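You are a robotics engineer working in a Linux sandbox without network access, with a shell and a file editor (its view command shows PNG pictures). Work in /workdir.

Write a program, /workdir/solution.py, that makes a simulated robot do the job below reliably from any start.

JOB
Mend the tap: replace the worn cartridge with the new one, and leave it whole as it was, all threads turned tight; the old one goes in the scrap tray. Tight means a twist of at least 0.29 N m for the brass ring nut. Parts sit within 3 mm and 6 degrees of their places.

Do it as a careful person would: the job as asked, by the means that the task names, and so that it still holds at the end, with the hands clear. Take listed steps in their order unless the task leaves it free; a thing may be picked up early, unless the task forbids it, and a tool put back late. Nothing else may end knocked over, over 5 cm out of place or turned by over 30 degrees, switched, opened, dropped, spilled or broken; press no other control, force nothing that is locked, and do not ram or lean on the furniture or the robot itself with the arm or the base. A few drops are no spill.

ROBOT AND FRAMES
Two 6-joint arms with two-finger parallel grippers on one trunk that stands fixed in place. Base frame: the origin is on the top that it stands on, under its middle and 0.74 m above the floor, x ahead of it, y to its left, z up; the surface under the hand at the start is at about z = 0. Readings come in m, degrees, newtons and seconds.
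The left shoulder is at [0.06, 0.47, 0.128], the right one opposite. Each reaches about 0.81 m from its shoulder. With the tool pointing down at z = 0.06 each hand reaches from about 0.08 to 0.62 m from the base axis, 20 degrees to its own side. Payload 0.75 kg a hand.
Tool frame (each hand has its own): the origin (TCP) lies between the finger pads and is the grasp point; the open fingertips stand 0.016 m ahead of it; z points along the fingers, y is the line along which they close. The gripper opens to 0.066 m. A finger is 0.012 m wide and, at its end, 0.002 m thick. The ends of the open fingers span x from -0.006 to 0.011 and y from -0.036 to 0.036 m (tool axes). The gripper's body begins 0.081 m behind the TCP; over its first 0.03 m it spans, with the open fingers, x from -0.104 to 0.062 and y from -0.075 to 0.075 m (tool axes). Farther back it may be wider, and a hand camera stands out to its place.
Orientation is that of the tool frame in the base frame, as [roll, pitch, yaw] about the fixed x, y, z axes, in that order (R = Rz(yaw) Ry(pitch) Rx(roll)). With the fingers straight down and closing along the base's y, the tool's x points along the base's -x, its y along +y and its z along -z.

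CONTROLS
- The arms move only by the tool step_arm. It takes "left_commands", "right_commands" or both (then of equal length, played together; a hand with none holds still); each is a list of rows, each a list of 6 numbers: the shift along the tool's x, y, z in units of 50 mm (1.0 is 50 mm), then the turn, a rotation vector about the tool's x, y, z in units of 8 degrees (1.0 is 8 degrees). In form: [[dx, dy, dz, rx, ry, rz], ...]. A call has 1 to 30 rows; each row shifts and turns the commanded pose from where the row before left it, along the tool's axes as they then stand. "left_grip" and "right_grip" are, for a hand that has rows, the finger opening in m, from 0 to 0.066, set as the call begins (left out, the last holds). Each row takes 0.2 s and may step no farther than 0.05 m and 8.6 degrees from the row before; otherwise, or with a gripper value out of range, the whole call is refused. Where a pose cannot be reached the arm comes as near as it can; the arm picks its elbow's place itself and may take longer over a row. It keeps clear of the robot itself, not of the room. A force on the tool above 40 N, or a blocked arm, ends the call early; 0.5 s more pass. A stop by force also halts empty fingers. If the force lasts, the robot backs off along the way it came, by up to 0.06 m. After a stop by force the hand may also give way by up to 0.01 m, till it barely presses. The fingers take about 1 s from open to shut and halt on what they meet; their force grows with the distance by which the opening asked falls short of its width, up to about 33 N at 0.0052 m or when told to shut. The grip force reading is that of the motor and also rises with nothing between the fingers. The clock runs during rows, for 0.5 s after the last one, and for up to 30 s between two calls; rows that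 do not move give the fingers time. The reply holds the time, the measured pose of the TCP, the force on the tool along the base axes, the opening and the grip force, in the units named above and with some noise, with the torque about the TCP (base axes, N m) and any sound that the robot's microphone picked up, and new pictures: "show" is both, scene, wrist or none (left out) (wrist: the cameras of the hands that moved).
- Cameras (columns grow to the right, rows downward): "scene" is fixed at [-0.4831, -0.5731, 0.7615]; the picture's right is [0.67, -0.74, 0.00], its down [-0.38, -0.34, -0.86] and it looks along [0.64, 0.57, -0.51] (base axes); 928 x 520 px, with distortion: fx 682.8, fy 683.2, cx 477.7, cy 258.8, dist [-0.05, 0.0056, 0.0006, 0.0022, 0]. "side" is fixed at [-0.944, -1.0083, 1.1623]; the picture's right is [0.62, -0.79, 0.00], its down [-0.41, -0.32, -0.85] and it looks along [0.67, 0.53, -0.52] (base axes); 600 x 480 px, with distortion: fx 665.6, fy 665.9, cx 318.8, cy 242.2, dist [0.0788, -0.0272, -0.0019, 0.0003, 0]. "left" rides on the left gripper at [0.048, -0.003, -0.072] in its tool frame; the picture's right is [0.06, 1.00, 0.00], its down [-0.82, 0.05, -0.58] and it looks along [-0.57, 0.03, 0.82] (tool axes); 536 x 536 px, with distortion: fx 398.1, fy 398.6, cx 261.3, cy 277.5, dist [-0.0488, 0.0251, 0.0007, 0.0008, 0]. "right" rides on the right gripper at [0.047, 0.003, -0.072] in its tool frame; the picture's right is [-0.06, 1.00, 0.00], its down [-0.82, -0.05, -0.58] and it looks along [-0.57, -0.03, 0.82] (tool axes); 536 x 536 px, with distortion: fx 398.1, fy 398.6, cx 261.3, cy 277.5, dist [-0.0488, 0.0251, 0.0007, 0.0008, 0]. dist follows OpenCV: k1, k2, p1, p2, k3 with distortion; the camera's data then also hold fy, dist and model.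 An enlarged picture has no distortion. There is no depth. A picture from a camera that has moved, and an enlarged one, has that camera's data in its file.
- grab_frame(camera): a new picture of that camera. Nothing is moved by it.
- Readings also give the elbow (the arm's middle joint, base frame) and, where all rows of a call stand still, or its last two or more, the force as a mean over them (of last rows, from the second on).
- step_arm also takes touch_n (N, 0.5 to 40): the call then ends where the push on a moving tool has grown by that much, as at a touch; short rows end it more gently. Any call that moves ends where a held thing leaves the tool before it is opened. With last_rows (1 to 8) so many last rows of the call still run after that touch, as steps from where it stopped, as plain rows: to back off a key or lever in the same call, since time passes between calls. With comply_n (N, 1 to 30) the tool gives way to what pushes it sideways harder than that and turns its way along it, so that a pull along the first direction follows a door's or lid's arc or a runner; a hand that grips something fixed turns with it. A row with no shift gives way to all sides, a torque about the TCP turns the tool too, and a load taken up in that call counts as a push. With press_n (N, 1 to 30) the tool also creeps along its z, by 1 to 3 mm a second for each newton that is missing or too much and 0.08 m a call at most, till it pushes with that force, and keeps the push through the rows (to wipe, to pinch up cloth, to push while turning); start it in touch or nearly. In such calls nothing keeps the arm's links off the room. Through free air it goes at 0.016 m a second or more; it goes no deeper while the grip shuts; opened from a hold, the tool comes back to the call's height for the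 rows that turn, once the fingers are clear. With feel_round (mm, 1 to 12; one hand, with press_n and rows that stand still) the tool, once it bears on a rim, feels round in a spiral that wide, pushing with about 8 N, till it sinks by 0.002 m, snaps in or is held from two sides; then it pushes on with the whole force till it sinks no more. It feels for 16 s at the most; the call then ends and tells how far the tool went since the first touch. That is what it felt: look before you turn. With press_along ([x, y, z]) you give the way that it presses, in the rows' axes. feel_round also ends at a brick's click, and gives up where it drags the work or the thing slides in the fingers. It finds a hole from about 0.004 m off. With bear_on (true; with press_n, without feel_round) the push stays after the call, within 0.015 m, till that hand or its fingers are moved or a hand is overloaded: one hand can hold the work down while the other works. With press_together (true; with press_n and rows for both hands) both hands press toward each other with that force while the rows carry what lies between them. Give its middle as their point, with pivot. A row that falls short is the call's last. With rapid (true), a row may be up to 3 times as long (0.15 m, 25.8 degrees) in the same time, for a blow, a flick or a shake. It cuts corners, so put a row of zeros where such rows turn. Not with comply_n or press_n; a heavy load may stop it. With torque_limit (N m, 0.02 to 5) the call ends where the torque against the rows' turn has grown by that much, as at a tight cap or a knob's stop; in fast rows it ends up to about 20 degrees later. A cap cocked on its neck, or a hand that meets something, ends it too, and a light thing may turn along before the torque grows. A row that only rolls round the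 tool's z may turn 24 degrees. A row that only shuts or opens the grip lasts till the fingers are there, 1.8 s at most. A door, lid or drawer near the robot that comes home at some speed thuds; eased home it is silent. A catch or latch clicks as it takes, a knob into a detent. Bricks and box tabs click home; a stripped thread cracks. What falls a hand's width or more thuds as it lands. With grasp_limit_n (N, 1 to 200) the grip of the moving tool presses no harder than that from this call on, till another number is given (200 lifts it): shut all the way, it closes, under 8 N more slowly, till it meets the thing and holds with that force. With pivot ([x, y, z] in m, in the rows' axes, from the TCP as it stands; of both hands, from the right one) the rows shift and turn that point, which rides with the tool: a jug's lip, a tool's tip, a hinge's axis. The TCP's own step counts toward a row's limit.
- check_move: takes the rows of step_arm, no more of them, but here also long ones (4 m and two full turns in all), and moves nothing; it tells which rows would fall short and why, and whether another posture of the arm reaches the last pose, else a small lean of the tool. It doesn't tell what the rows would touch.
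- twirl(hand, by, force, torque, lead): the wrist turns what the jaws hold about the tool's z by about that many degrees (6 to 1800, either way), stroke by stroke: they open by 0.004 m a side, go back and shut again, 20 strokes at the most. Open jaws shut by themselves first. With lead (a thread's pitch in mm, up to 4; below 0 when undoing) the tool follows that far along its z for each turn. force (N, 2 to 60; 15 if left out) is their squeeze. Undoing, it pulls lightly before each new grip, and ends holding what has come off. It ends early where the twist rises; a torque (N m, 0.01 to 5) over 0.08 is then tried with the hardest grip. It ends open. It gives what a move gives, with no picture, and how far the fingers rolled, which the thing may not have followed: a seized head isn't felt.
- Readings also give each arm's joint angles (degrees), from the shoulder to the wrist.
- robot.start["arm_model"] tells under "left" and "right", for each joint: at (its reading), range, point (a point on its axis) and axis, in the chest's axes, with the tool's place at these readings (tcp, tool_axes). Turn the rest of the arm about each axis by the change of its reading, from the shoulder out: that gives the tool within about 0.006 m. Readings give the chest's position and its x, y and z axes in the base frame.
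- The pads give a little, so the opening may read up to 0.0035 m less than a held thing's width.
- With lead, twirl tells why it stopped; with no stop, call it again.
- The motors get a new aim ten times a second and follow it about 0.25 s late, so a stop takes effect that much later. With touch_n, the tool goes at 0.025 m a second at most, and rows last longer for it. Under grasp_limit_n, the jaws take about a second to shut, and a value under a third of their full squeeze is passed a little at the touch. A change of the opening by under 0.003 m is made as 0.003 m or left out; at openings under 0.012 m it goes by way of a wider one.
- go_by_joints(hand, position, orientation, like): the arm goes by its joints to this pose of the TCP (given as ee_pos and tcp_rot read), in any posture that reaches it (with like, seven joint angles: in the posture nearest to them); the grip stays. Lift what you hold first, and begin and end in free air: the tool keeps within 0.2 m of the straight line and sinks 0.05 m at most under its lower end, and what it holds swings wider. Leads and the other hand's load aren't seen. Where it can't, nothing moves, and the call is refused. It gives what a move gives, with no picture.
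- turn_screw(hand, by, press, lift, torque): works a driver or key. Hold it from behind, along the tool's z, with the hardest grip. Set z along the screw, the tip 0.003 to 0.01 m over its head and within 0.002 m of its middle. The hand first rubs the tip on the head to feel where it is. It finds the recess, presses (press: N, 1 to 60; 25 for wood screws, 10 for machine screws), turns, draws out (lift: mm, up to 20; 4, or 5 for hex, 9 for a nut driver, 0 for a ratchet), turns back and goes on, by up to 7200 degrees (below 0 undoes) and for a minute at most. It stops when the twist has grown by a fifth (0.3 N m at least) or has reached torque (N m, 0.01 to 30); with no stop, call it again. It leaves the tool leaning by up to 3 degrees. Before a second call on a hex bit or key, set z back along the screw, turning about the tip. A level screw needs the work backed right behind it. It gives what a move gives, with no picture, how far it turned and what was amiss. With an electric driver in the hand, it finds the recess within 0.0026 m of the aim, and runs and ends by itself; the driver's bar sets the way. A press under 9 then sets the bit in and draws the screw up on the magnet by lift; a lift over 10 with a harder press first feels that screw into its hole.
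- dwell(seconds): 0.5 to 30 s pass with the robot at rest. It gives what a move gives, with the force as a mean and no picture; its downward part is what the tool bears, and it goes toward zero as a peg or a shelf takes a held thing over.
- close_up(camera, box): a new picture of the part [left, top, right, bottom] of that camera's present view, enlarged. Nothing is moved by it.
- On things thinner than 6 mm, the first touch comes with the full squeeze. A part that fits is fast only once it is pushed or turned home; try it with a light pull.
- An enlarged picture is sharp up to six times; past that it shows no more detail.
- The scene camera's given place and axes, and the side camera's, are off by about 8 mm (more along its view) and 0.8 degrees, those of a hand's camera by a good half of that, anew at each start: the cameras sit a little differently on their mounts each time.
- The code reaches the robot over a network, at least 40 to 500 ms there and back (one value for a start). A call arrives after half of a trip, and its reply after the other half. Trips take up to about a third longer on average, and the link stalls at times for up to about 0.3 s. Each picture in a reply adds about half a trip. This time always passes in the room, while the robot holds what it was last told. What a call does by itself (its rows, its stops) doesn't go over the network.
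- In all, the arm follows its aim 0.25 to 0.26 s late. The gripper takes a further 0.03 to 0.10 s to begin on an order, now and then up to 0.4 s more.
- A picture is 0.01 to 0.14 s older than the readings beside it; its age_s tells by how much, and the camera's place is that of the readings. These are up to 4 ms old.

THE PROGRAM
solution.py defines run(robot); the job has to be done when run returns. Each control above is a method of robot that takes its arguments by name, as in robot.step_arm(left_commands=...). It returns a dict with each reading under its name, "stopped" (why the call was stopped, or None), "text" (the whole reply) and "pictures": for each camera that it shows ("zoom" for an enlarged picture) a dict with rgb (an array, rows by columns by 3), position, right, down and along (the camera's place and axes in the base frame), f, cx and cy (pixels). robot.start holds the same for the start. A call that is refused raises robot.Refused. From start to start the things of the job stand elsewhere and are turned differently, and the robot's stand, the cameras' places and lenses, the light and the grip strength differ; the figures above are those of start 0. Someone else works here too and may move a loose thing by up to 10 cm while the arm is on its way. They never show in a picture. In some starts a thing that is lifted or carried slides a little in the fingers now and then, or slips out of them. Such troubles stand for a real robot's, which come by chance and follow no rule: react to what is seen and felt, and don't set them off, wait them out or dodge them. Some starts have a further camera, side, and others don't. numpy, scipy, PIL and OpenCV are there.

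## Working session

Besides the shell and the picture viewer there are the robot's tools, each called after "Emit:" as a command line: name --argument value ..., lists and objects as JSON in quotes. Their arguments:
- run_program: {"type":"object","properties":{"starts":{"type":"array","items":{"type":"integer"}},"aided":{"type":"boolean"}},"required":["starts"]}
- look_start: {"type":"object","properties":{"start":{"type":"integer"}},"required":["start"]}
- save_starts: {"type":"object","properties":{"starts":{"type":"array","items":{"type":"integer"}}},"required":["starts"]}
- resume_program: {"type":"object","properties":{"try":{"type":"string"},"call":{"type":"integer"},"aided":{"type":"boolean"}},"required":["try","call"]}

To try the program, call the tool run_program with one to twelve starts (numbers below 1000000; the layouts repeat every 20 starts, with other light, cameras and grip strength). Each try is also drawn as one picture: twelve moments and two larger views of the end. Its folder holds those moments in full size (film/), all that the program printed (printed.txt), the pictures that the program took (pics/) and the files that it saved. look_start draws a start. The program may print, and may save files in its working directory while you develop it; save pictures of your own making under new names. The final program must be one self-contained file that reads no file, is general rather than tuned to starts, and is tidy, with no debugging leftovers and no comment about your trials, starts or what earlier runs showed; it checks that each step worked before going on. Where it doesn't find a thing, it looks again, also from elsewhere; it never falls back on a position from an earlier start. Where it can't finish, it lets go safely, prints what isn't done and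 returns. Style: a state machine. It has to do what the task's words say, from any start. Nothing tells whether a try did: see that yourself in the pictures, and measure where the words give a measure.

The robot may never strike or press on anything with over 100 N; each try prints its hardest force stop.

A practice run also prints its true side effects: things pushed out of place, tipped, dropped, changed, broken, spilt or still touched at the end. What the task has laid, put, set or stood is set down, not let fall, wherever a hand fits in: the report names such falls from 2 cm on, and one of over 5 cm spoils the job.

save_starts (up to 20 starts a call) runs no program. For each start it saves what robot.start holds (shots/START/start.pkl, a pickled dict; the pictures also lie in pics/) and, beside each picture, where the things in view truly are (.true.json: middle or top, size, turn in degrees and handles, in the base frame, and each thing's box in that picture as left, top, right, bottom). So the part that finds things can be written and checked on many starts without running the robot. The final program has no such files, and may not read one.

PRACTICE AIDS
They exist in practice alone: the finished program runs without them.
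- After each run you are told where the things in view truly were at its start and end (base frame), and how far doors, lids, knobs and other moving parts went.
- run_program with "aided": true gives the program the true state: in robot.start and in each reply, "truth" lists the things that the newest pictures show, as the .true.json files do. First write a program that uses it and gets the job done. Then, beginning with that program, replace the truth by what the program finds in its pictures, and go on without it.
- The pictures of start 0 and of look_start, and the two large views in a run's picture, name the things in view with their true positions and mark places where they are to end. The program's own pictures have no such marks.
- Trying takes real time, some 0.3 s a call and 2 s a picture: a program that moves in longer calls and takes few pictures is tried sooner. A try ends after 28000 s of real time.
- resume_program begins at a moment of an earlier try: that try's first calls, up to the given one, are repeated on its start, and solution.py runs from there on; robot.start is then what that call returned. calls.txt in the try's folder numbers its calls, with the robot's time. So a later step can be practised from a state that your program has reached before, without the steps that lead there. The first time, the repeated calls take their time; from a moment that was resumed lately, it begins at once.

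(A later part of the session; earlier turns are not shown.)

```bash
cd /workdir; cat src/a_geo.py src/b_cam.py src/c_arm.py
```

```text
"""Mend the tap: strip it, scrap the worn cartridge, fit the new one and build it up again.

Each arm is calibrated against the tap with its hand camera. Things are located by fitting their outlines to the
pictures, contacts are made by feel, and a state machine (`Mender`) strings the steps together.
"""

from collections import Counter
from contextlib import suppress
from functools import lru_cache
from itertools import islice
from typing import NamedTuple

import cv2
import numpy as np
from scipy.optimize import least_squares
from scipy.spatial import ConvexHull
from scipy.spatial.transform import Rotation

DEG = np.pi / 180
UP = np.array([0.0, 0.0, 1.0])


class Trouble(Exception):
    """A step did not work."""


# ---------------------------------------------------------------- poses (4 x 4 matrices)

def unit(v):
    return v / (np.linalg.norm(v, axis=-1, keepdims=True) + 1e-15)


def norm(v):
    return float(np.linalg.norm(v))


def turn(rotvec):
    return Rotation.from_rotvec(rotvec).as_matrix()


def turn_of(matrix):
    return Rotation.from_matrix(matrix).as_rotvec()


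def wrap(angle):
    return (angle + np.pi) % (2 * np.pi) - np.pi


def frame(position=(0, 0, 0), axes=None):
    pose = np.eye(4)
    pose[:3, 3] = position
    if axes is not None:
        pose[:3, :3] = axes
    return pose


def inverse(pose):
    return frame(-pose[:3, :3].T @ pose[:3, 3], pose[:3, :3].T)


def apply(pose, points):
    return np.asarray(points) @ pose[:3, :3].T + pose[:3, 3]


def nudge(step):
    """The pose of a shift step[:3] and a rotation vector step[3:]."""
    return frame(step[:3], turn(step[3:]))


def step_of(pose):
    return np.r_[pose[:3, 3], turn_of(pose[:3, :3])]


def raised(pose, height):
    return frame(UP * height) @ pose


def backed(tool, distance):
    return tool @ frame(-UP * distance)


def at_height(pose, height):
    return raised(pose, height - pose[2, 3])


def upright(position, yaw=0.0):
    return frame(position, turn(UP * yaw))


def yaw_of(pose):
    return np.arctan2(pose[1, 0], pose[0, 0])


def apart(one, other):
    """The level distance between two poses."""
    return norm(one[:2, 3] - other[:2, 3])


def hand_down(position, heading, lean=0.0):
    """Tool pose with the camera looking toward `heading`, the fingers leaning that way by `lean`."""
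    return frame(position, turn(UP * heading) @ turn([0, np.pi - lean, 0]))


def heading_of(tool):
    return np.arctan2(-tool[0, 1], tool[1, 1])


def toward(heading):
    return np.array([np.cos(heading), np.sin(heading), 0.0])


def lean_of(pose):
    return np.arccos(min(1.0, abs(pose[2, 2])))


def tilt_of(pose):
    return np.arccos(np.clip(pose[2, 2], -1, 1))


def between(start, end, share):
    swing = turn_of(end[:3, :3] @ start[:3, :3].T)
    return frame(start[:3, 3] + share * (end[:3, 3] - start[:3, 3]), turn(swing * share) @ start[:3, :3])


def rigid(matrix):
    left, _, right = np.linalg.svd(matrix)
    return left @ right


def jacobian(function, point, steps):
    base = function(point)
    return np.array([(function(point + step) - base) / norm(step) for step in np.diag(steps)]).T


def grid(*ranges):
    return np.stack(np.meshgrid(*ranges, indexing="ij"), -1).reshape(-1, len(ranges))


def span(reach, stride):
    """Evenly spaced values from -reach to reach, with 0 among them."""
    count = int(np.ceil(reach / stride - 1e-6))
    return np.linspace(-reach, reach, 2 * count + 1)


def nudges(x=(0,), y=(0,), z=(0,), roll=(0,), pitch=(0,), yaw=(0,)):
    """The poses of all combinations of the given shifts and turns."""
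    steps = grid(x, y, z, roll, pitch, yaw).astype(float)
    poses = np.tile(np.eye(4), (len(steps), 1, 1))
    poses[:, :3, 3], poses[:, :3, :3] = steps[:, :3], turn(steps[:, 3:])
    return poses


def spread_of(shift, angle):
    """The covariance of a nudge."""
    return np.diag(np.r_[np.broadcast_to(shift, 3), np.broadcast_to(angle, 3)] ** 2)


# ---------------------------------------------------------------- pictures

# How an edge shows: the colour weights that fall from inside to outside; ANY is any change of colour.
PALE, RED, BLUE, YELLOW, DARK, ANY = range(6)
CONTRAST = np.array([[0, 0, 1], [1, -1, 0], [-0.7, 0, 0.7], [0.5, 0.3, -0.8], [-1, 0, 0], [0, 0, 0]])


class View:
    """A picture and the pose of its camera (x right, y down, z along)."""

    def __init__(self, picture):
        axes = rigid(np.array([picture["right"], picture["down"], picture["along"]], float).T)
        self.pose = frame(picture["position"], axes)
        self.focal = np.array([picture["f"], picture.get("fy", picture["f"])], float)
        self.centre = np.array([picture["cx"], picture["cy"]], float)
        self.dist = np.array(picture.get("dist", np.zeros(5)), float)
        self.rgb = np.asarray(picture["rgb"]).astype(np.float32)
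        self.size = np.array(self.rgb.shape[1::-1])
        self.hidden = np.zeros(self.rgb.shape[:2], np.float32)

    @lru_cache(maxsize=8)
    def blurred(self, width):
        return cv2.GaussianBlur(self.rgb, (0, 0), width)

    def project(self, points):
        """Pixels of points given in the camera's own frame."""
        flat = points[..., :2] / np.maximum(points[..., 2:], 1e-3)
        x, y = flat[..., 0], flat[..., 1]
        k1, k2, p1, p2, k3 = self.dist
        r2 = np.minimum(x * x + y * y, 2.0)
        bulge = 1 + r2 * (k1 + r2 * (k2 + r2 * k3))
        bent = [x * bulge + 2 * p1 * x * y + p2 * (r2 + 2 * x * x), y * bulge + p1 * (r2 + 2 * y * y) + 2 * p2 * x * y]
        return np.stack(bent, -1) * self.focal + self.centre

    def pixels(self, points):
        return self.project(apply(inverse(self.pose), points))

    def scale(self, point):
        """Pixels per metre at a point of the base frame."""
        return self.focal[0] / max(apply(inverse(self.pose), point)[2], 0.03)

    def on_level(self, pixel, height):
        """The point at that height which shows at the pixel."""
        matrix = np.array([[self.focal[0], 0, self.centre[0]], [0, self.focal[1], self.centre[1]], [0, 0, 1]])
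        flat = cv2.undistortPoints(np.array(pixel, float).reshape(1, 1, 2), matrix, self.dist).ravel()
        ray, eye = self.pose[:3, :3] @ np.r_[flat, 1], self.pose[:3, 3]
        return eye + ray * (height - eye[2]) / min(ray[2], -1e-3)

    @staticmethod
    def sample(image, pixels):
        rows = np.clip(pixels, -9, 9999).reshape(-1, pixels.shape[-2], 2).astype(np.float32)
        values = cv2.remap(image, rows[..., 0], rows[..., 1], cv2.INTER_LINEAR, borderMode=cv2.BORDER_REPLICATE)
        return values.reshape(pixels.shape[:-1] + image.shape[2:])

    def shows(self, pixels, margin=3):
        inside = ((pixels > margin) & (pixels < self.size - 1 - margin)).all(-1)
        return inside & (self.sample(self.hidden, pixels) < 0.5)

    def hide(self, points, margin=0.0):
        """Rule out the part of the picture that a body with these corner points covers."""
        points = points[apply(inverse(self.pose), points)[:, 2] > 0.01]
        if len(points) > 2:
            corners = cv2.convexHull(np.round(self.pixels(points)).astype(np.int32))
            cv2.fillConvexPoly(self.hidden, corners, 1.0)
            cv2.polylines(self.hidden, [corners], True, 1.0, 1 + int(2 * margin * self.scale(points.mean(0))))

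    def across(self, pixels, normals, reach):
        """Colours along each normal in half-pixel steps, smoothed along the edge."""
        steps = np.arange(-reach, reach + 0.01, 0.5)
        lines = pixels[:, None] + steps[None, :, None] * normals[:, None]
        along = normals[:, None, ::-1] * [1, -1]
        return steps, sum(self.sample(self.rgb, lines + k * along) for k in (-1.5, -0.5, 0.5, 1.5)) / 4

    def coloured(self, colour):
        r, g, b = self.blurred(0.8).transpose(2, 0, 1)
        return {RED: r - np.maximum(g, b) > 0.5 * (r + 20), BLUE: b - r > 0.35 * (b + 20),
                YELLOW: (np.minimum(r, g) - b > 0.55 * (g + 20)) & (g > 0.55 * r)}[colour]

    def against(self, points):
        """Two masks: what has the tint seen at most of these points, and what has another and is not dark."""
        pixels = self.pixels(points)[:, None]
        pixels = pixels[self.shows(pixels)[:, 0]]
        if len(pixels) < 150:
            return np.zeros((2, *self.hidden.shape), bool)
        colours = self.blurred(1.0) + 5
        usual, light = np.median(self.sample(colours, pixels)[:, 0], 0), colours.sum(-1)
        alike = np.linalg.norm(colours / light[..., None] - usual / usual.sum(), axis=-1) < 0.05
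        return alike, ~alike & (light > 0.6 * usual.sum()) & (self.hidden < 0.5)

    def blobs(self, mask, height, width):
        """Points at that height where a patch of the mask shows, about `width` across."""
        _, _, stats, middles = cv2.connectedComponentsWithStats(mask.astype(np.uint8))
        points = [(self.on_level(middle, height), area) for middle, area in zip(middles[1:], stats[1:, 4]) if area > 15]
        return [point for point, area in points if 0.4 < np.sqrt(area) / (width * self.scale(point)) < 1.7]

    def buttons(self):
        return self.blobs(self.coloured(RED), BUTTON_TOP, 0.02)


# ---------------------------------------------------------------- outlines

class Edges:
    """Points on a model's edges, their outward normals and how each shows."""

    def __init__(self, points, normals, kinds):
        self.points, self.normals = points, normals
        self.kinds = np.broadcast_to(kinds, len(points))

    def __len__(self):
        return len(self.points)

    def __add__(self, other):
        return Edges(np.r_[self.points, other.points], np.r_[self.normals, other.normals],
                     np.r_[self.kinds, other.kinds])

    def only(self, keep):
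        return Edges(self.points[keep], self.normals[keep], self.kinds[keep])

    def sparse(self):
        return self.only(slice(0, None, 2))

    def moved(self, pose):
        return Edges(apply(pose, self.points), self.normals @ pose[:3, :3].T, self.kinds)


NO_EDGES = Edges(np.zeros((0, 3)), np.zeros((0, 3)), ANY)


def line_edges(eye, start, end, outward, count, kind, rounding=0.0):
    start, end = np.array(start, float), np.array(end, float)
    normal = unit(np.cross(end - start, eye - start))
    normal *= np.sign(normal @ outward)
    points = start + np.linspace(0, 1, count)[:, None] * (end - start) + rounding * normal
    return Edges(points, np.tile(normal, (count, 1)), kind)


def circle_edges(eye, radius, height, kind, count=48):
    angles = np.arange(count) * 2 * np.pi / count
    outward = np.c_[np.cos(angles), np.sin(angles), 0 * angles]
    points = outward * radius + UP * height
    normals = unit(np.cross(np.cross(UP, outward), eye - points))
    return Edges(points, normals * np.sign((normals * outward).sum(1))[:, None], kind)


def flank_edges(eye, radius, bottom, top, kind, count=6):
    """The two straight outlines of an upright cylinder."""
    edges, distance = NO_EDGES, norm(eye[:2])
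    if distance > 1.2 * radius:
        for side in (-1, 1):
            outward = toward(np.arctan2(eye[1], eye[0]) + side * np.arccos(radius / distance))
            edges += line_edges(eye, outward * radius + UP * bottom, outward * radius + UP * top, outward, count, kind)
    return edges


def slab_edges(eye, size, corner, kind, rounding=0.002):
    """The outline of a slab on the table; `size` is its half length, half width and height."""
    edges = NO_EDGES
    for axis, side in ((0, 1), (0, -1), (1, 1), (1, -1)):
        outward, along = side * np.eye(3)[axis], np.eye(3)[1 - axis] * (size[1 - axis] - corner)
        beyond = eye @ outward > size[axis]
        middle = outward * (size[axis] - rounding) + UP * (rounding if beyond else size[2] - rounding)
        edges += line_edges(eye, middle - along, middle + along, outward, 28, kind, rounding)
        if eye @ outward > size[axis] + 0.25 * eye[2]:
            crease = outward * (size[axis] - 0.0006) + UP * (size[2] - 0.0006)
            edges += line_edges(eye, crease - along, crease + along, outward, 20, ANY)
    return edges


def behind_cylinder(points, eye, radius, bottom, top):
    ray = eye - points
    a = (ray[:, :2] ** 2).sum(1) + 1e-12
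    b = (points[:, :2] * ray[:, :2]).sum(1)
    room = b * b - a * ((points[:, :2] ** 2).sum(1) - radius ** 2)
    root = np.sqrt(np.maximum(room, 0))
    ends = (np.array([[bottom], [top]]) - points[:, 2]) / (ray[:, 2] + 1e-12)
    first = np.maximum(np.maximum((-b - root) / a, ends.min(0)), 0)
    last = np.minimum(np.minimum((-b + root) / a, ends.max(0)), 1)
    return (room > 0) & (last > first)


def behind_box(points, eye, low, high):
    ends = (np.array([low, high])[:, None] - points) / (eye - points + 1e-12)
    return np.minimum(ends.max(0).min(1), 1) > np.maximum(ends.min(0).max(1), 0)


def contrast(inner, outer, kinds):
    """How strongly edges of these kinds show between two colours; the edges run along the last axis but one."""
    change = inner - outer
    strength = np.where(kinds == ANY, np.linalg.norm(change, axis=-1) / 1.7, (change * CONTRAST[kinds]).sum(-1))
    return strength / ((inner + outer).mean(-1) / 2 + 40)


def nearest_edges(view, edges, reach):
    """Where each edge point (camera frame) is seen: the strongest step within reach, nearer ones preferred."""
    pixels = view.project(edges.points)
    normals = unit(view.project(edges.points + 1e-4 * edges.normals) - pixels)
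    steps, colours = view.across(pixels, normals, reach + 1)
    steps, strength = steps[1:-1], contrast(colours[:, :-2], colours[:, 2:], edges.kinds[:, None])
    middle = strength[:, 1:-1]
    peaks = (middle >= strength[:, :-2]) & (middle > strength[:, 2:])
    merit = np.where(peaks, np.minimum(middle, 0.25), 0) * np.exp(-(steps[1:-1] / reach) ** 2)
    best, rows = merit.argmax(1) + 1, np.arange(len(pixels))
    a, b, c = (strength[rows, best + k] for k in (-1, 0, 1))
    offsets = steps[best] + 0.25 * np.clip((a - c) / (a - 2 * b + c - 1e-9), -1, 1)
    weights = np.clip((b - 0.02) / 0.08, 0, 1) * (merit.max(1) > 0)
    return pixels + offsets[:, None] * normals, normals, weights


def sweep(view, edges, poses, stride, least=1.0):
    """How well the edges show (up to 1) at each of many poses that lie about `stride` metres apart.

    Edges out of sight do not count against a pose while the share `least` of them is in sight.
    """
    if len(edges) < 8:
        return np.zeros(len(poses))
    if len(poses) > 900:
        return np.concatenate([sweep(view, edges, half, stride, least) for half in np.array_split(poses, 2)])
    gap = float(np.clip(round(0.8 * stride * view.scale(poses[len(poses) // 2, :3, 3])), 1.5, 24))
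    poses = inverse(view.pose) @ poses
    swings = poses[:, :3, :3].transpose(0, 2, 1)
    points = edges.points @ swings + poses[:, None, :3, 3]
    pixels = view.project(points)
    normals = unit(view.project(points + 1e-4 * edges.normals @ swings) - pixels)
    inner, outer = (view.sample(view.blurred(gap / 2), pixels + side * gap * normals) for side in (-1, 1))
< truncated lines 382-452 >
...  ([-0.0008, y, TIP], [0.0076, y + 0.0002, TIP + 0.0003], [0, -1, 0.3]),
            (flank + 0.001 * flank_way, flank + 0.014 * flank_way, [1, 0.3, 1]))


def hide_fingers(view, mount, width):
    for mirror in MIRRORS:
        (back, low, _), _, (flank, high, _) = finger_lines(width)
        corners = np.array([back + 1.6 * (low - back), [-0.0026, width / 2, TIP], [0.0094, width / 2, TIP],
                            [0.0094, width / 2 + 0.002, TIP], flank + 3 * (high - flank)])
        pixels = view.project(apply(inverse(mount), corners * mirror))
        aside = pixels[-1, 0] + 400 * mirror[1]
        polygon = np.r_[pixels, [[aside, pixels[-1, 1]], [aside, 2000], [pixels[0, 0], 2000]]]
        cv2.fillPoly(view.hidden, [np.round(polygon).astype(np.int32)], 1.0)
    view.hidden = cv2.dilate(view.hidden, np.ones((9, 9), np.uint8))


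def find_mount(view, tool, width):
    """The camera's true pose in the tool frame, from the fingers' outlines; None where they are not made out."""
    def outline(eye):
        return sum((line_edges(eye, start * mirror, end * mirror, outward * mirror, count, DARK) for mirror in MIRRORS
                    for (start, end, outward), count in zip(finger_lines(width), (16, 8, 12))), NO_EDGES)

    shifts = span(0.015, 0.001)
    _, start = search(view, outline, [tool], nudges(shifts, shifts, shifts), 0.001)
    fit = Fit(view, outline, tool, spread_of(0.006, 0.3 * DEG), start, reaches=(6, 4, 2.5, 2))
    return inverse(fit.pose) @ view.pose if fit.share > 0.7 else None


# ---------------------------------------------------------------- arms

JOINTS = [0, 1, 3, 4, 5, 6]
STICTION = np.array([0.10, 0.58, 0.38, 0.15, 0.22, 0.12]) * DEG   # half width of each joint's dead band
STIFFNESS = np.array([100.0, 250.0, 280.0, 150.0, 250.0, 10.6])   # N m / rad
LINK_MASSES = (0.8, 0.65, 0.7)
OPEN = 0.066
STILL = [0.0] * 6
NO_POINTS = np.zeros((0, 3))

# Spread of what is calibrated per arm: six joint offsets and three joint compliances.
ARM_SPREAD = np.r_[np.array([1, 2, 3, 3, 3, 7]) * DEG, np.array([0.3, 0.6, 1.5]) * DEG]


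class Chain:
    """Kinematics of one arm."""

    def __init__(self, start, hand):
        model = start["arm_model"][hand]
        chest = frame(start["chest position"], rigid(np.array(start["chest axes"]).T))
        self.home = np.array(model["at"])[JOINTS] * DEG
        self.limits = np.array(model["range"])[JOINTS] * DEG
        self.points = apply(chest, np.array(model["point"])[JOINTS])
        self.axes = unit(np.array(model["axis"])[JOINTS] @ chest[:3, :3].T)
        self.tool = chest @ frame(model["tcp"], rigid(np.array(model["tool_axes"]).T))
        self.sense = -np.sign(self.axes[0, 2])      # the two arms are mirror images
        self.shoulder = self.points[1]
        self.hand_length = norm(self.tool[:3, 3] - self.points[4])
        self.length = norm(self.points[2] - self.points[1]) + norm(self.points[4] - self.points[2])

    def links(self, q):
        pose, points, axes = np.eye(4), [], []
        for point, axis, swing in zip(self.points, self.axes, turn(self.axes * (q - self.home)[:, None])):
            points.append(apply(pose, point))
            axes.append(pose[:3, :3] @ axis)
            pose = pose @ frame(point - swing @ point, swing)
        return pose @ self.tool, np.array(points), np.array(axes)

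    def pose(self, q):
        return self.links(q)[0]

    def rates(self, q):
        pose, points, axes = self.links(q)
        return np.r_[np.cross(axes, pose[:3, 3] - points).T, axes.T]

    def joints(self, target, q):
        for _ in range(30):
            pose = self.pose(q)
            miss = np.r_[target[:3, 3] - pose[:3, 3], turn_of(target[:3, :3] @ pose[:3, :3].T)]
            if norm(miss) < 1e-5:
                break
            rates = self.rates(q)
            step = np.linalg.solve(rates.T @ rates + 1e-5 * np.eye(6), rates.T @ miss)
            q = q + step / max(1.0, norm(step) / 0.4)
        return q

    def weight(self, q):
        """Gravity's torque on each joint."""
        pose, points, axes = self.links(q)
        middles = (0.3 * points[1] + 0.7 * points[2], (points[2] + points[4]) / 2, (points[4] + pose[:3, 3]) / 2)
        torque = np.zeros(6)
        for last, mass, middle in zip((1, 2, 4), LINK_MASSES, middles):
            share = (axes * np.cross(middle - points, -9.81 * mass * UP)).sum(1)
            torque[:last + 1] += share[:last + 1]
        return torque

    def wrist(self, tool):
        """Where the wrist is, from the shoulder."""
        return tool[:3, 3] - self.hand_length * tool[:3, 2] - self.shoulder

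    def stretch(self, tool):
        return norm(self.wrist(tool)) / self.length

    def bearing(self, point):
        return np.arctan2(point[1] - self.shoulder[1], point[0] - self.shoulder[0])

    def roll(self, tool):
        """About the angle of the last joint."""
        return wrap(heading_of(tool) - self.bearing(tool[:3, 3]))

    def posture(self, tool):
        """Rough joint angles for the pose, with the elbow up."""
        return np.array([-self.sense * self.bearing(tool[:3, 3]), 0.3, 1.3, 0, 1.5, self.sense * self.roll(tool)])

    def forearm(self, tool):
        """Points under the forearm."""
        wrist = self.wrist(tool)
        bend = self.length / 2 * np.sqrt(max(1 - self.stretch(tool) ** 2, 0))
        elbow = wrist / 2 + bend * unit(UP - unit(wrist) * unit(wrist)[2])
        return self.shoulder - 0.04 * UP + np.linspace(wrist, elbow, 10)

    def drawn_in(self, tool, stretch=0.95):
        """The pose, shifted level toward the shoulder until the arm is stretched no more than that."""
        wrist = self.wrist(tool)
        excess = norm(wrist[:2]) - np.sqrt(max((stretch * self.length) ** 2 - wrist[2] ** 2, 0.04))
        return frame(-unit(wrist * [1, 1, 0]) * max(excess, 0)) @ tool

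    def course(self, stops, stride):
        """Poses from stop to stop, swinging round the shoulder and rolling the way that the last joint can."""
        def split(tool):
            bearing, roll = self.bearing(tool[:3, 3]), self.roll(tool)
            return np.array([bearing, roll]), inverse(upright(self.shoulder, bearing)) @ tool @ upright(0, roll)

        poses = []
        for (first, start), (last, end) in zip(map(split, stops), map(split, stops[1:])):
            gap, (swing, spin) = step_of(inverse(start) @ end), last - first
            length = np.hypot(norm(gap[:3]), swing * max(start[0, 3], end[0, 3]))
            count = int(max(length / stride, (norm(gap[3:]) + abs(swing + spin)) / (7.5 * DEG))) + 1
            for share in np.arange(1, count + 1) / count:
                bearing, roll = first + share * (last - first)
                poses.append(upright(self.shoulder, bearing) @ between(start, end, share) @ upright(0, -roll))
        return poses


class Arm:
    """One arm with its camera, driven in the true frame: its readings are corrected by the calibration."""

    def __init__(self, robot, hand):
        self.robot, self.hand = robot, hand
        self.chain = Chain(robot.start, hand)
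        self.errors = np.zeros(len(ARM_SPREAD))
        self.heard, self.drag = "", None
        self.load = NO_POINTS       # corner points of what it holds, in the tool frame
        self.read(robot.start)
        self.mount = inverse(self.reading) @ View(robot.start["pictures"][hand]).pose
        self.found_mount = None
        self.aim = self.q.copy()
        self.droop = np.zeros(6)

    def read(self, reply):
        angles = np.array(reply[self.hand + "_tcp_rot"]) * DEG
        self.reading = frame(reply[self.hand + "_ee_pos"], Rotation.from_euler("xyz", angles).as_matrix())
        self.q = self.chain.joints(self.reading, np.array(reply[self.hand + "_joint angles"])[JOINTS] * DEG)
        self.width = reply[self.hand + "_width"]
        self.force = reply.get(self.hand + "_mean force", reply[self.hand + "_ft_force"])[2]
        self.twist = reply[self.hand + "_torque"][2]
        self.heard += "".join(line for line in reply["text"].splitlines() if line.startswith("heard"))
        return reply

    def look(self):
        view = View(self.robot.grab_frame(camera=self.hand)["pictures"][self.hand])
        if self.found_mount is None:
            view.pose = self.mount
            self.found_mount = find_mount(view, np.eye(4), self.width)
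            if self.found_mount is not None:
                self.mount = self.found_mount
        view.pose = self.pose @ self.mount
        hide_fingers(view, self.mount, self.width)
        return view

    @staticmethod
    def bend(errors, weight):
        return errors[:6] + np.r_[0, errors[6], errors[7], 0, errors[8], 0] * weight

    def pose_at(self, q):
        return self.chain.pose(q + self.bend(self.errors, self.chain.weight(q)))

    @property
    def pose(self):
        return self.pose_at(self.q)

    def joints_for(self, target, near):
        bend = self.bend(self.errors, self.chain.weight(near))
        true = self.chain.joints(target, near + bend)
        for _ in range(2):
            bend = self.bend(self.errors, self.chain.weight(true - bend))
        return true - bend

    def reaches(self, tool):
        if self.chain.stretch(tool) > 0.97 or norm(self.chain.wrist(tool)[:2]) < 0.16:
            return False
        q = self.joints_for(tool, self.chain.posture(tool))
        return (abs(q - self.chain.limits.mean(1)) < np.diff(self.chain.limits).ravel() / 2 - 4 * DEG).all() \
            and abs(q[3]) < 70 * DEG and q[4] > 15 * DEG

    def neutral(self, q):
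        """The aim at which no joint at q strains against its friction."""
        return q - self.chain.weight(q) * np.array([0, 0.18, 0.17, 0, 0, 0]) * DEG + self.droop

    def send(self, aims, grip=None, hold=0, **options):
        """Play joint aims as rows; says whether a torque limit ended them early."""
        rows, last = [], self.chain.pose(self.aim)
        for aim in aims:
            goal = self.chain.pose(aim)
            step = step_of(inverse(last) @ goal)
            count = int(max(norm(step[:3]) / 0.048, norm(step[3:]) / (8.4 * DEG))) + 1
            poses = [between(last, goal, i / count) for i in range(count + 1)]
            rows += [(step_of(inverse(a) @ b) / np.repeat([0.05, 8 * DEG], 3)).tolist()
                     for a, b in zip(poses, poses[1:])]
            last = goal
        rows += [STILL] * hold
        if grip is not None:
            options[self.hand + "_grip"] = float(grip)
        for first in range(0, len(rows), 30):
            options[self.hand + "_commands"] = rows[first:first + 30]
            try:
                stopped = self.read(self.robot.step_arm(**options))["stopped"]
            except self.robot.Refused as refusal:
                raise Trouble(f"a move of the {self.hand} arm was refused: {refusal}") from None
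            if stopped:
                self.forget_aim()
                if "torque_limit" in options:
                    return True
                raise Trouble(f"the {self.hand} arm was stopped: {stopped}")
        if len(aims):
            self.aim = aims[-1]
        return False

    def forget_aim(self):
        self.droop = np.zeros(6)
        self.aim = self.neutral(self.q)

    def move(self, *targets, stride=0.025, force=None, hold=1, **options):
        """Drive through the targets, leading each joint by its dead band.

        `force` is an upward force that the hand bears in a contact; the joints are aimed so that it does not bend
        the arm off its course. In free air, how far each joint droops is learnt instead.
        """
        start, q, side, aims = self.q, self.q, np.zeros(6), []
        for pose in self.chain.course([self.pose, *targets], stride):
            before, q = q, self.joints_for(pose, q)
            side = np.clip(side + (q - before) / (0.12 * DEG), -1, 1)
            aims.append(self.neutral(q) + side * STICTION - (force or 0) * self.chain.rates(q)[2] / STIFFNESS)
        self.send(aims, hold=hold, **options)
        if force is not None:
            return
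        self.drag, lag = None, self.aim - self.neutral(self.q)
        if abs(lag).max() > 4 * DEG:
            self.forget_aim()
        else:
            moved = (abs(self.q - start) > 0.15 * DEG) & (abs(side) > 0.9)
            self.droop += np.where(moved, 0.6 * (lag - side * STICTION), lag - np.clip(lag, -STICTION, STICTION))

    def settle(self, target, within=0.0006, ahead=0.0):
        """Correct, in free air, until the point `ahead` of the TCP is where it is at the target."""
        for _ in range(8):
            pose = self.pose
            gap = apply(pose, UP * ahead) - apply(target, UP * ahead)
            angle = norm(turn_of(target[:3, :3] @ pose[:3, :3].T))
            if norm(gap[:2]) < within and abs(gap[2]) < within + 0.0005 and angle < 0.6 * DEG:
                return
            self.move(target, stride=0.01)
        if norm(gap) > within + 0.004:
            raise Trouble(f"the {self.hand} hand does not get to its place")

    def push(self, target, limit, sound=None, stride=0.003):
        """Feel straight up or down to the target; ends early at the sound, or held up by `limit` newtons.

        The first step down after free air tells how much of the force reading is the joints' own drag.
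        Returns the distance left.
        """
        def left():
            return way * (target[2, 3] - self.pose[2, 3])

        way = np.sign(target[2, 3] - self.pose[2, 3])
        effort = 0.0 if self.drag is None else max(-way * self.force - self.drag, 0.0)
        for _ in range(int(2 * left() / stride) + 25):
            before = left()
            if before < 0.0006 or sound and sound in self.heard:
                break
            self.move(raised(target, -way * max(before - stride, -0.001)), force=-way * effort, hold=2)
            if self.drag is None:
                self.drag = min(self.force, 8.0) if way < 0 else 3.0
            resistance, stalled = max(-way * self.force - self.drag, 0.0), before - left() < 0.2 * stride
            if stalled and max(resistance, effort) >= limit:
                break
            effort = min(max(resistance, effort + 1.0 if stalled else 0.0), limit)
        return left()

    def ease(self, target):
        """Take the strain off what the hand bears on, at its present height, and line up with the target."""
        for _ in range(2):
            self.move(at_height(target, self.pose[2, 3]), force=0.0)
        self.relax()

    def relax(self):
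        self.send([self.neutral(self.q)])

    def spin(self, angle, pace, **options):
        """Turn the last joint alone, anticlockwise from above, by `pace` a row; says whether a torque limit ended it."""
        count, whole = int(np.ceil(abs(angle) / pace)), np.eye(6)[5] * self.chain.sense * angle
        return self.send([self.aim + whole * (i + 1) / count for i in range(count)], **options)

    def grip(self, opening):
        self.send([], grip=opening, hold=5)
```

```bash
cd /workdir; sed -n 218,300p src/b_cam.py; cat src/d_shapes.py
```

```text
    gap = float(np.clip(round(0.8 * stride * view.scale(poses[len(poses) // 2, :3, 3])), 1.5, 24))
    poses = inverse(view.pose) @ poses
    swings = poses[:, :3, :3].transpose(0, 2, 1)
    points = edges.points @ swings + poses[:, None, :3, 3]
    pixels = view.project(points)
    normals = unit(view.project(points + 1e-4 * edges.normals @ swings) - pixels)
    inner, outer = (view.sample(view.blurred(gap / 2), pixels + side * gap * normals) for side in (-1, 1))
    strength, shown = np.clip(contrast(inner, outer, edges.kinds) / 0.3, -0.7, 1), view.shows(pixels)
    return (strength * shown).sum(1) / np.maximum(shown.sum(1), least * len(edges))


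def search(view, outline, centres, moves, stride, least=1.0):
    """The best score and pose among all `moves` of all `centres`."""
    best = (-1.0, centres[0])
    for centre in centres:
        edges = outline(apply(inverse(centre), view.pose[:3, 3]))
        scores = sweep(view, edges.sparse(), centre @ moves, stride, least)
        if scores.max() > best[0]:
            best = (scores.max(), centre @ moves[scores.argmax()])
    return best


class Fit:
    """A model's pose, fitted to a picture's edges under a Gaussian prior.

    `outline(eye)` gives the model's visible edges; `spread` is the prior's covariance for a nudge of `expected`.
    `share` tells how much of the outline the picture bears out, to within the model's own `roughness`; `support`
    is the length borne out less half the length that is not, in pixels.
    """

    NOISE = 0.6

    def __init__(self, view, outline, expected, spread, start=None, reaches=(5, 3, 2.5), roughness=0.0):
        whiten = np.linalg.cholesky(np.linalg.inv(spread)).T
        step = np.zeros(6) if start is None else step_of(inverse(expected) @ start)
        prior = inverse(view.pose) @ expected
        self.knowledge, self.share, self.support = np.zeros((6, 6)), 0.0, 0.0
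        for reach in reaches:
            pose = prior @ nudge(step)
            edges = outline(inverse(pose)[:3, 3])
            if len(edges):
                edges = edges.only(view.shows(view.project(apply(pose, edges.points))))
            if len(edges) < 16:
                self.share = 0.0
                break
            seen, normals, weights = nearest_edges(view, edges.moved(pose), reach)

            def misses(trial):
                return ((view.project(apply(prior @ nudge(trial), edges.points)) - seen) * normals).sum(1)

            rates = jacobian(misses, step, [1e-5] * 6)
            for scale in (reach / 2, reach / 3, reach / 4, reach / 5):
                miss = misses(step)
                trust = weights / (1 + (miss / scale) ** 2) ** 2 / max(self.NOISE, scale) ** 2
                self.knowledge = rates.T @ (rates * trust[:, None])
                step = step - np.linalg.solve(self.knowledge + whiten.T @ whiten,
                                              rates.T @ (miss * trust) + whiten.T @ whiten @ step)
            close = abs(misses(step)) < max(0.8, roughness * view.scale(expected[:3, 3]))
            borne = close & (weights > 0.25)
            self.share = borne.mean()
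            self.support = 5 * (len(np.unique(seen[borne] // 5, axis=0)) - len(np.unique(seen[~borne] // 5, axis=0)) / 2)
        self.pose = expected @ nudge(step)


# ---------------------------------------------------------------- the fingers, in the tool frame

TIP = 0.016
PAD = np.array([0.003, 0, 0.011])       # the middle of the pads' ends
MIRRORS = (np.array([1, -1, 1]), np.array([1, 1, 1]))


def finger_lines(width):
    """One finger's three outlines as (start, end, outward); the other finger is its mirror image."""
    y = width / 2 - 0.0002
    back, back_way = np.array([-0.0023, y, TIP]), np.array([-0.371, 0.1047, -1])
    flank, flank_way = np.array([0.00766, y + 0.0018, TIP]), np.array([0.197, 0.4446, -1])
    return ((back + 0.002 * back_way, back + 0.04 * back_way, [-0.3, -1, 0]),
            ([-0.0008, y, TIP], [0.0076, y + 0.0002, TIP + 0.0003], [0, -1, 0.3]),
            (flank + 0.001 * flank_way, flank + 0.014 * flank_way, [1, 0.3, 1]))


def hide_fingers(view, mount, width):
    for mirror in MIRRORS:
# ---------------------------------------------------------------- shapes

YAWS = np.arange(24) * 15 * DEG


def drum(radius, bottom, top):
    """Corner points of a cylinder about z."""
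    return np.array([radius * toward(yaw) + UP * z for yaw in YAWS[::2] for z in (bottom, top)])


def brick(low, high):
    return grid(*zip(low, high)).astype(float)


def glints(normals, points, eye, up):
    """Whether polished faces with these normals mirror the room rather than the table."""
    sight = unit(eye - points)
    facing = (normals * sight).sum(-1)
    return (facing > 0.05) & (2 * facing * (normals @ up) - sight @ up > -0.15)


class Turned:
    """A part that is round about its z axis, with the origin at its foot; sizes are given in mm.

    `solids` are the cylinders (radius, bottom, top) that it fills; `rims` are its circular outlines and `creases`
    the circles that also show against the part itself, both as (radius, height). It comes to rest at `tilts`
    (degrees about its x), and drops into these rests by itself when it is let go at one of the `tips`.
    """

    def __init__(self, colour, solids, rims, creases, tilts=(0, 90, 180), tips=(6, 12, 96, 102)):
        self.colour = colour
        self.solids, self.rims, self.creases = (np.array(rows, float) / 1000 for rows in (solids, rims, creases))
        self.radius, self.height = self.solids[:, 0].max(), self.solids[:, 2].max()
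        self.middle = UP * self.height / 2
        self.pieces = [drum(*solid) for solid in self.solids if solid[2] - solid[1] > 0.002]
        self.tilts, self.tips = tilts, tips

    @property
    def hull(self):
        return np.concatenate(self.pieces)

    def lowest(self, pose):
        return apply(pose, self.hull)[:, 2].min()

    def resting(self, axes):
        """Its pose with these axes on the table, the middle over the origin."""
        pose = frame(-axes @ self.middle, axes)
        return raised(pose, -self.lowest(pose))

    def rests(self):
        """Axes for the ways in which it comes to rest on the table."""
        return [turn([tilt * DEG, 0, 0]) for tilt in self.tilts]

    def strewn(self, turns, point):
        """Its poses on a surface at the point, with each of these axes and at all headings."""
        return [upright(point, yaw) @ self.resting(axes) for axes in turns for yaw in self.headings(axes)]

    def releases(self):
        """The poses in which it may be let go, the most upright first."""
        return [self.resting(turn([side * tilt * DEG, 0, 0]))
                for tilt in sorted(self.tilts + self.tips) for side in ((1, -1) if tilt % 180 else (1,))]

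    def spins(self, pose):
        """Whether it is the same to the hand from every heading."""
        return lean_of(pose) < 5 * DEG

    def aliases(self, pose):
        """The poses that are the same as this one, with x about level."""
        if self.spins(pose):
            return pose @ nudges(yaw=YAWS)
        return pose @ nudges(yaw=np.arctan2(-pose[2, 0], pose[2, 1]) + np.array([0, 12, -12, 24, -24, 36, -36]) * DEG)

    def perches(self):
        """Axes for the ways in which it may hang on the tap."""
        return [turn([roll * DEG, 0, 0]) for roll in range(0, 51, 10)]

    def headings(self, axes):
        """The yaws that cover how it may be turned when it lies with these axes."""
        return span(0 if self.spins(axes) else 176 * DEG, 8 * DEG / max(np.sin(lean_of(axes)), 0.2))

    def hides(self, points, eye, margin=0.0):
        return np.any([behind_cylinder(points, eye, radius + margin, bottom - margin, top + margin)
                       for radius, bottom, top in self.solids], axis=0)

    def borders(self, eye, up):
        """The points of its rims that show against the background."""
        edges = sum((circle_edges(eye, radius, height, self.colour) for radius, height in self.rims), NO_EDGES)
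        return self.skyline(edges, eye)

    def skyline(self, edges, eye):
        beyond = edges.points + 0.0005 * edges.normals
        return edges.only(~self.hides(beyond + unit(beyond - eye), eye))

    def outline(self, eye, up):
        """The edges that show from the eye; `up` is the way up in its own frame."""
        edges = sum((circle_edges(eye, *crease, ANY) for crease in self.creases), self.borders(eye, up))
        for radius, bottom, top in self.solids:
            if top - bottom > 0.009 and (self.colour != ANY or abs(up[2]) < 0.7):
                edges += self.skyline(flank_edges(eye, radius, bottom + 0.001, top - 0.001, self.colour), eye)
        return edges.only(~self.hides(edges.points, eye, -0.0004))

    def seen_in(self, base, pose):
        """Its outline at a pose, as a model whose own frame is `base`."""
        within = inverse(base) @ pose
        return lambda eye: self.outline(apply(inverse(within), eye), pose[2, :3]).moved(within)


class Polished(Turned):
    """A chrome part, whose rims show where a face beside them glints."""

    def borders(self, eye, up):
        edges = sum((circle_edges(eye, radius, height, ANY) for radius, height in self.rims), NO_EDGES)
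        ends = UP * np.sign(edges.points[:, 2:] - self.height / 2)
        sides = unit(edges.points * [1, 1, 0])
        return edges.only(glints(ends, edges.points, eye, up) | glints(sides, edges.points, eye, up))


class Lever(Polished):
    """A round hub with a flat handle toward -x."""

    HANDLE = frame([-0.0605, 0, 0.025], turn([0, 8 * DEG, 0]))
    HALF = np.array([0.0365, 0.0097, 0.0027])

    def __init__(self, *sizes):
        super().__init__(*sizes, tips=(28, 35, 42, 97, 104))
        self.middle = np.array([-0.025, 0, 0.017])
        self.pieces.append(apply(self.HANDLE, self.HALF * grid(span(1, 0.5), (-1, 1), (-1, 1))))

    def rests(self):
        sides = [turn([side * np.pi / 2, 0, 0]) @ turn(UP * side * 8.5 * DEG) for side in (1, -1)]
        return [np.eye(3), *sides, turn([0, 4 * DEG, 0]) @ turn([np.pi, 0, 0])]

    def perches(self):
        return [turn([0, pitch * DEG, 0]) @ turn([roll * DEG, 0, 0])
                for pitch in range(-24, 37, 12) for roll in (-20, 0, 20)]

    def headings(self, axes):
        return span(176 * DEG, 8 * DEG)

    def spins(self, pose):
        return False

    def aliases(self, pose):
        return pose[None]

    def borders(self, eye, up):
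        hub = super().borders(eye, up)
        hub = hub.only((hub.points[:, 0] > -0.012) | (abs(hub.points[:, 1]) > 0.013) | (hub.points[:, 2] < 0.01))
        eye, up = apply(inverse(self.HANDLE), eye), up @ self.HANDLE[:3, :3]
        handle, (length, across, thick) = NO_EDGES, np.diag(self.HALF)
        for face, side in ((thick, across), (-thick, across), (across, thick), (-across, thick)):
            if glints(unit(face), face, eye, up):
                for edge in (side, -side):
                    handle += line_edges(eye, face + edge - 0.85 * length, face + edge + 0.85 * length, edge, 24, ANY)
                handle += line_edges(eye, face - length - 0.6 * side, face - length + 0.6 * side, -length, 4, ANY)
        return hub + handle.moved(self.HANDLE)


CARTRIDGE = [(17.5, 0, 36), (16.5, 36, 37), (12, 37, 56), (11, 56, 57), (4.8, 57, 75)]
SHAPES = {
    "worn cartridge": Turned(ANY, CARTRIDGE, [(17.4, 1), (17.4, 36), (11.8, 56)], [(4.8, 74)], (0, 90), (6, 12)),
    "new cartridge": Turned(BLUE, CARTRIDGE, [(17.4, 6), (17.4, 36), (11.8, 56)], [(4.8, 74)], (0, 90), (6, 12)),
    "ring nut": Turned(YELLOW, [(24.2, 0, 19.3), (23.4, 19.3, 20)], [(24.2, 0.5), (24.1, 19.3), (23.4, 20)],
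                       [(12.4, 20), (23.4, 20), (21, 0)]),
    "white ring": Turned(PALE, [(20.6, 0, 9)], [(20.6, 0.5), (20.6, 8.5)], [(12.1, 8.7), (12.1, 0.3)], (0, 90),
                         (20, 40)),
    "dome": Polished(ANY, [(27.3, 0, 34), (25.4, 34, 36.6), (21.5, 36.6, 39)], [(21.5, 39), (25.5, 36.6), (27.2, 0)],
                     [(12.7, 39), (25.5, 0)]),
    "lever": Lever(ANY, [(23.8, 0, 24.5), (21, 24.5, 27)], [(21, 27), (23.6, 24.5), (23.6, 0)], [(8.2, 27), (7, 0)]),
    "button": Turned(RED, [(6.9, 0, 6), (10.7, 6, 15.3), (9.5, 15.3, 16)],
                     [(10.7, 7), (10.7, 15.2), (9.5, 16), (6.8, 0.5)], [(6.7, 0), (10.5, 6)], (0, 53, 90, 180)),
}
ROUGHNESS = 0.0004      # how far the parts' true outlines are from these shapes

PLATE = (0.055, 0.062, 0.018)
SPOUT = ((-0.128, -0.019, 0.04), (0, 0.019, 0.085))
COLLAR_TOP, BUTTON_TOP = 0.111, 0.1745
TRAY = (0.065, 0.055, 0.03)
TRAY_FLOOR = 0.004
LEAFLET = (0.0965, 0.21, 0.265)
LEAFLET_RIDGE = 0.028


def tap_outline(eye):
    """The whole tap's foot plate and button; its spout points toward -x."""
    plate = slab_edges(eye, PLATE, 0.006, PALE)
    hidden = behind_cylinder(plate.points, eye, 0.031, 0.02, 0.14) | behind_box(plate.points, eye, *SPOUT) \
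        | behind_cylinder(plate.points, eye, 0.026, 0.14, 0.168) \
        | behind_box(plate.points, eye, (-0.1, -0.015, 0.15), (0, 0.015, 0.177))
    rim = circle_edges(eye, 0.011, BUTTON_TOP, RED)
    return plate.only(~hidden) + rim.only(((eye - rim.points)[:, :2] * rim.points[:, :2]).sum(1) < 5e-5)


def tap_with_spout(eye):
    """The tap's outline with the sides of its spout, which tell how it is turned."""
    return sum((line_edges(eye, [-0.06, side * 0.015, 0.066], [-0.12, side * 0.015, 0.081], [0, side, 0], 24, PALE)
                for side in (-1, 1)), tap_outline(eye))


def tray_outline(eye):
    edges = slab_edges(eye, TRAY, 0.014, YELLOW)
    return edges.only(edges.kinds == YELLOW)


def leaflet_outline(eye):
    """The printed face of the standing leaflet, which looks toward -x."""
    depth, width, height = LEAFLET
    corners = np.array([[-depth, -width, 0], [-depth, width, 0], [LEAFLET_RIDGE, width, height],
                        [LEAFLET_RIDGE, -width, height]])
    return sum((line_edges(eye, 0.93 * a + 0.07 * b, 0.07 * a + 0.93 * b, a + b - 2 * corners.mean(0), 12, PALE)
                for a, b in zip(corners, np.roll(corners, -1, 0))), NO_EDGES)


# ---------------------------------------------------------------- finding things

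def tap_under(view, button, yaws, tilt):
    """Score and pose of a tap whose button shows where that point does, for a view that may be off by `tilt`."""
    eye, top = view.pose[:3, 3], frame(UP * BUTTON_TOP)
    centres = [upright(eye + (button - eye) * depth, yaw) @ inverse(top)
               for yaw in yaws for depth in 1 + span(tilt, 0.07)]
    tilts = span(tilt, 2 * DEG)
    _, pose = search(view, tap_with_spout, centres, top @ nudges(roll=tilts, pitch=tilts) @ inverse(top), 0.005)
    centres = [frame(unit(button - eye) * depth) @ pose for depth in span(0.012, 0.006)]
    tilts = span(2 * DEG, 0.7 * DEG)
    moves = top @ nudges(roll=tilts, pitch=tilts, yaw=span(6 * DEG, 2 * DEG)) @ inverse(top)
    return search(view, tap_with_spout, centres, moves, 0.002)


def find_leaflet(views):
    """The leaflet's pose that agrees best with all views, and its mean score in the best two."""
    def scores(poses, stride):
        return np.array([sweep(view, outline, poses, stride) for view in views])

    outline = leaflet_outline(np.array([-1.0, 0.0, 0.6]))
    poses = nudges(np.arange(-0.1, 0.8, 0.03), span(0.8, 0.03), yaw=span(100 * DEG, 10 * DEG))
    shifts = span(0.03, 0.0075)
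    around = nudges(shifts, shifts, yaw=span(9 * DEG, 1.5 * DEG))
    poses = np.concatenate([pose @ around for pose in poses[np.argsort(-scores(poses, 0.025).sum(0))[:8]]])
    fine = scores(poses, 0.012)
    best = fine.sum(0).argmax()
    return poses[best], np.sort(fine[:, best])[-2:].mean()


def find_part(view, shape, guess, doubt, tilt=0.7 * DEG, rise=0.002):
    """Fit and pose of a part that lies about as guessed, within `doubt` sideways."""
    pose = level = frame(apply(guess, shape.middle))
    outline = shape.seen_in(level, guess)
    if doubt > 0.005:
        yaws = span(0 if shape.spins(guess) else 12 * DEG, 2 * DEG)
        _, pose = search(view, outline, level @ nudges(yaw=yaws), nudges(span(doubt, 0.002), span(doubt, 0.002)), 0.002)
    shifts = span(min(doubt, 0.003), 0.0005)
    _, pose = search(view, outline, [pose], nudges(shifts, shifts, span(2 * rise, 0.001)), 0.0006)
    spread = spread_of((0.003, 0.003, rise), (tilt, tilt, 3 * DEG))
    fit = Fit(view, outline, at_height(pose, level[2, 3]), spread, pose, roughness=ROUGHNESS)
    return fit, upright(fit.pose[:3, 3], yaw_of(fit.pose)) @ inverse(level) @ guess


def make_out(views, shape, guesses, doubt, depth, tilt):
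    """Share and pose of a part that lies like one of the guesses, within `doubt` sideways and `depth` in height.

    Each view proposes poses; those on which all views agree best are refined, by up to twice `tilt`, and fitted.
    """
    def best_of(views, pose, moves, stride):
        level = frame(apply(pose, shape.middle))
        outline, poses = shape.seen_in(level, pose), level @ moves
        outlines = [outline(view.pose[:3, 3] - level[:3, 3]).sparse() for view in views]
        scores = sum(sweep(view, edges, poses, stride, 0.6) * len(edges) ** 0.5 for view, edges in zip(views, outlines))
        return scores.max(), poses[scores.argmax()] @ inverse(level) @ pose

    def leading(scored, count):
        """The best poses, so many of each tilt."""
        tilts = {}
        for _, pose in sorted(scored, key=lambda each: -each[0]):
            tilts.setdefault(round(tilt_of(pose) / (25 * DEG)), []).append(pose)
        return [pose for poses in tilts.values() for pose in poses[:count]]

    stride, agreed, fitted = min(0.004, shape.radius / 4), [], []
    sideways, near = nudges(span(doubt, stride), span(doubt, stride)), span(stride, stride / 2)
    for view in views:
        for pose in leading((best_of([view], guess, sideways, stride) for guess in guesses), 6):
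            sight = apply(pose, shape.middle) - view.pose[:3, 3]
            moves = [frame(sight * rise / sight[2]) @ nudges(near, near) for rise in span(depth, stride / 2)]
            agreed.append(best_of(views, pose, np.concatenate(moves), stride / 2))
    near, tilts = span(0.0015, 0.0015), span(tilt, 4 * DEG)
    for pose in leading(agreed, 4):
        for _ in range(2):
            _, pose = best_of(views, pose, nudges(near, near, near, tilts, tilts, span(4 * DEG, 4 * DEG)), 0.0015)
        fits = [find_part(view, shape, pose, 0.003, 2 * DEG, 0.001)[0] for view in views]
        fitted.append((sum(fit.support for fit in fits), np.mean([fit.share for fit in fits]), pose))
    return max(fitted, key=lambda each: each[0])[1:]


def find_held(view, shape, tool, taken):
    """Share and pose of a held part, and whether it has slid or turned between the pads from its pose `taken`."""
    pads, fitted = tool @ frame(PAD), []
    for reach, stride, swings in ((0.003, 0.0005, (0,)), (0.012, 0.001, span(28 * DEG, 4 * DEG))):
        shifts, slid = span(reach, stride), len(swings) > 1
        spread = spread_of((0.002, 0.0004, 0.002), np.array([0.3, 2 if slid else 1, 2]) * DEG)
        for swing in nudges(pitch=swings):
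            outline = shape.seen_in(pads, pads @ swing @ inverse(pads) @ taken)
            _, start = search(view, outline, [pads], nudges(x=shifts, z=shifts), stride + 0.0001)
            fit = Fit(view, outline, start if slid else pads, spread, start, roughness=ROUGHNESS / 2)
            change = step_of(inverse(pads) @ fit.pose @ swing)
            merit = fit.share - slid * (0.135 + 4 * norm(change[:3]) + 0.1 * norm(change[3:]))
            fitted.append((merit, fit.share, fit.pose @ swing @ inverse(pads) @ taken, slid))
    return max(fitted, key=lambda each: each[0])[1:]


def find_tray(view, guess, doubt):
    """Score and pose of the tray within `doubt` of the guess."""
    shifts = span(doubt, 0.008)
    centres = guess @ nudges(yaw=span(90 * DEG, 9 * DEG))
    _, pose = search(view, tray_outline, centres, nudges(shifts, shifts), 0.008, 0.55)
    shifts = span(0.008, 0.002)
    return search(view, tray_outline, [pose], nudges(shifts, shifts, yaw=span(9 * DEG, 3 * DEG)), 0.003, 0.55)
```

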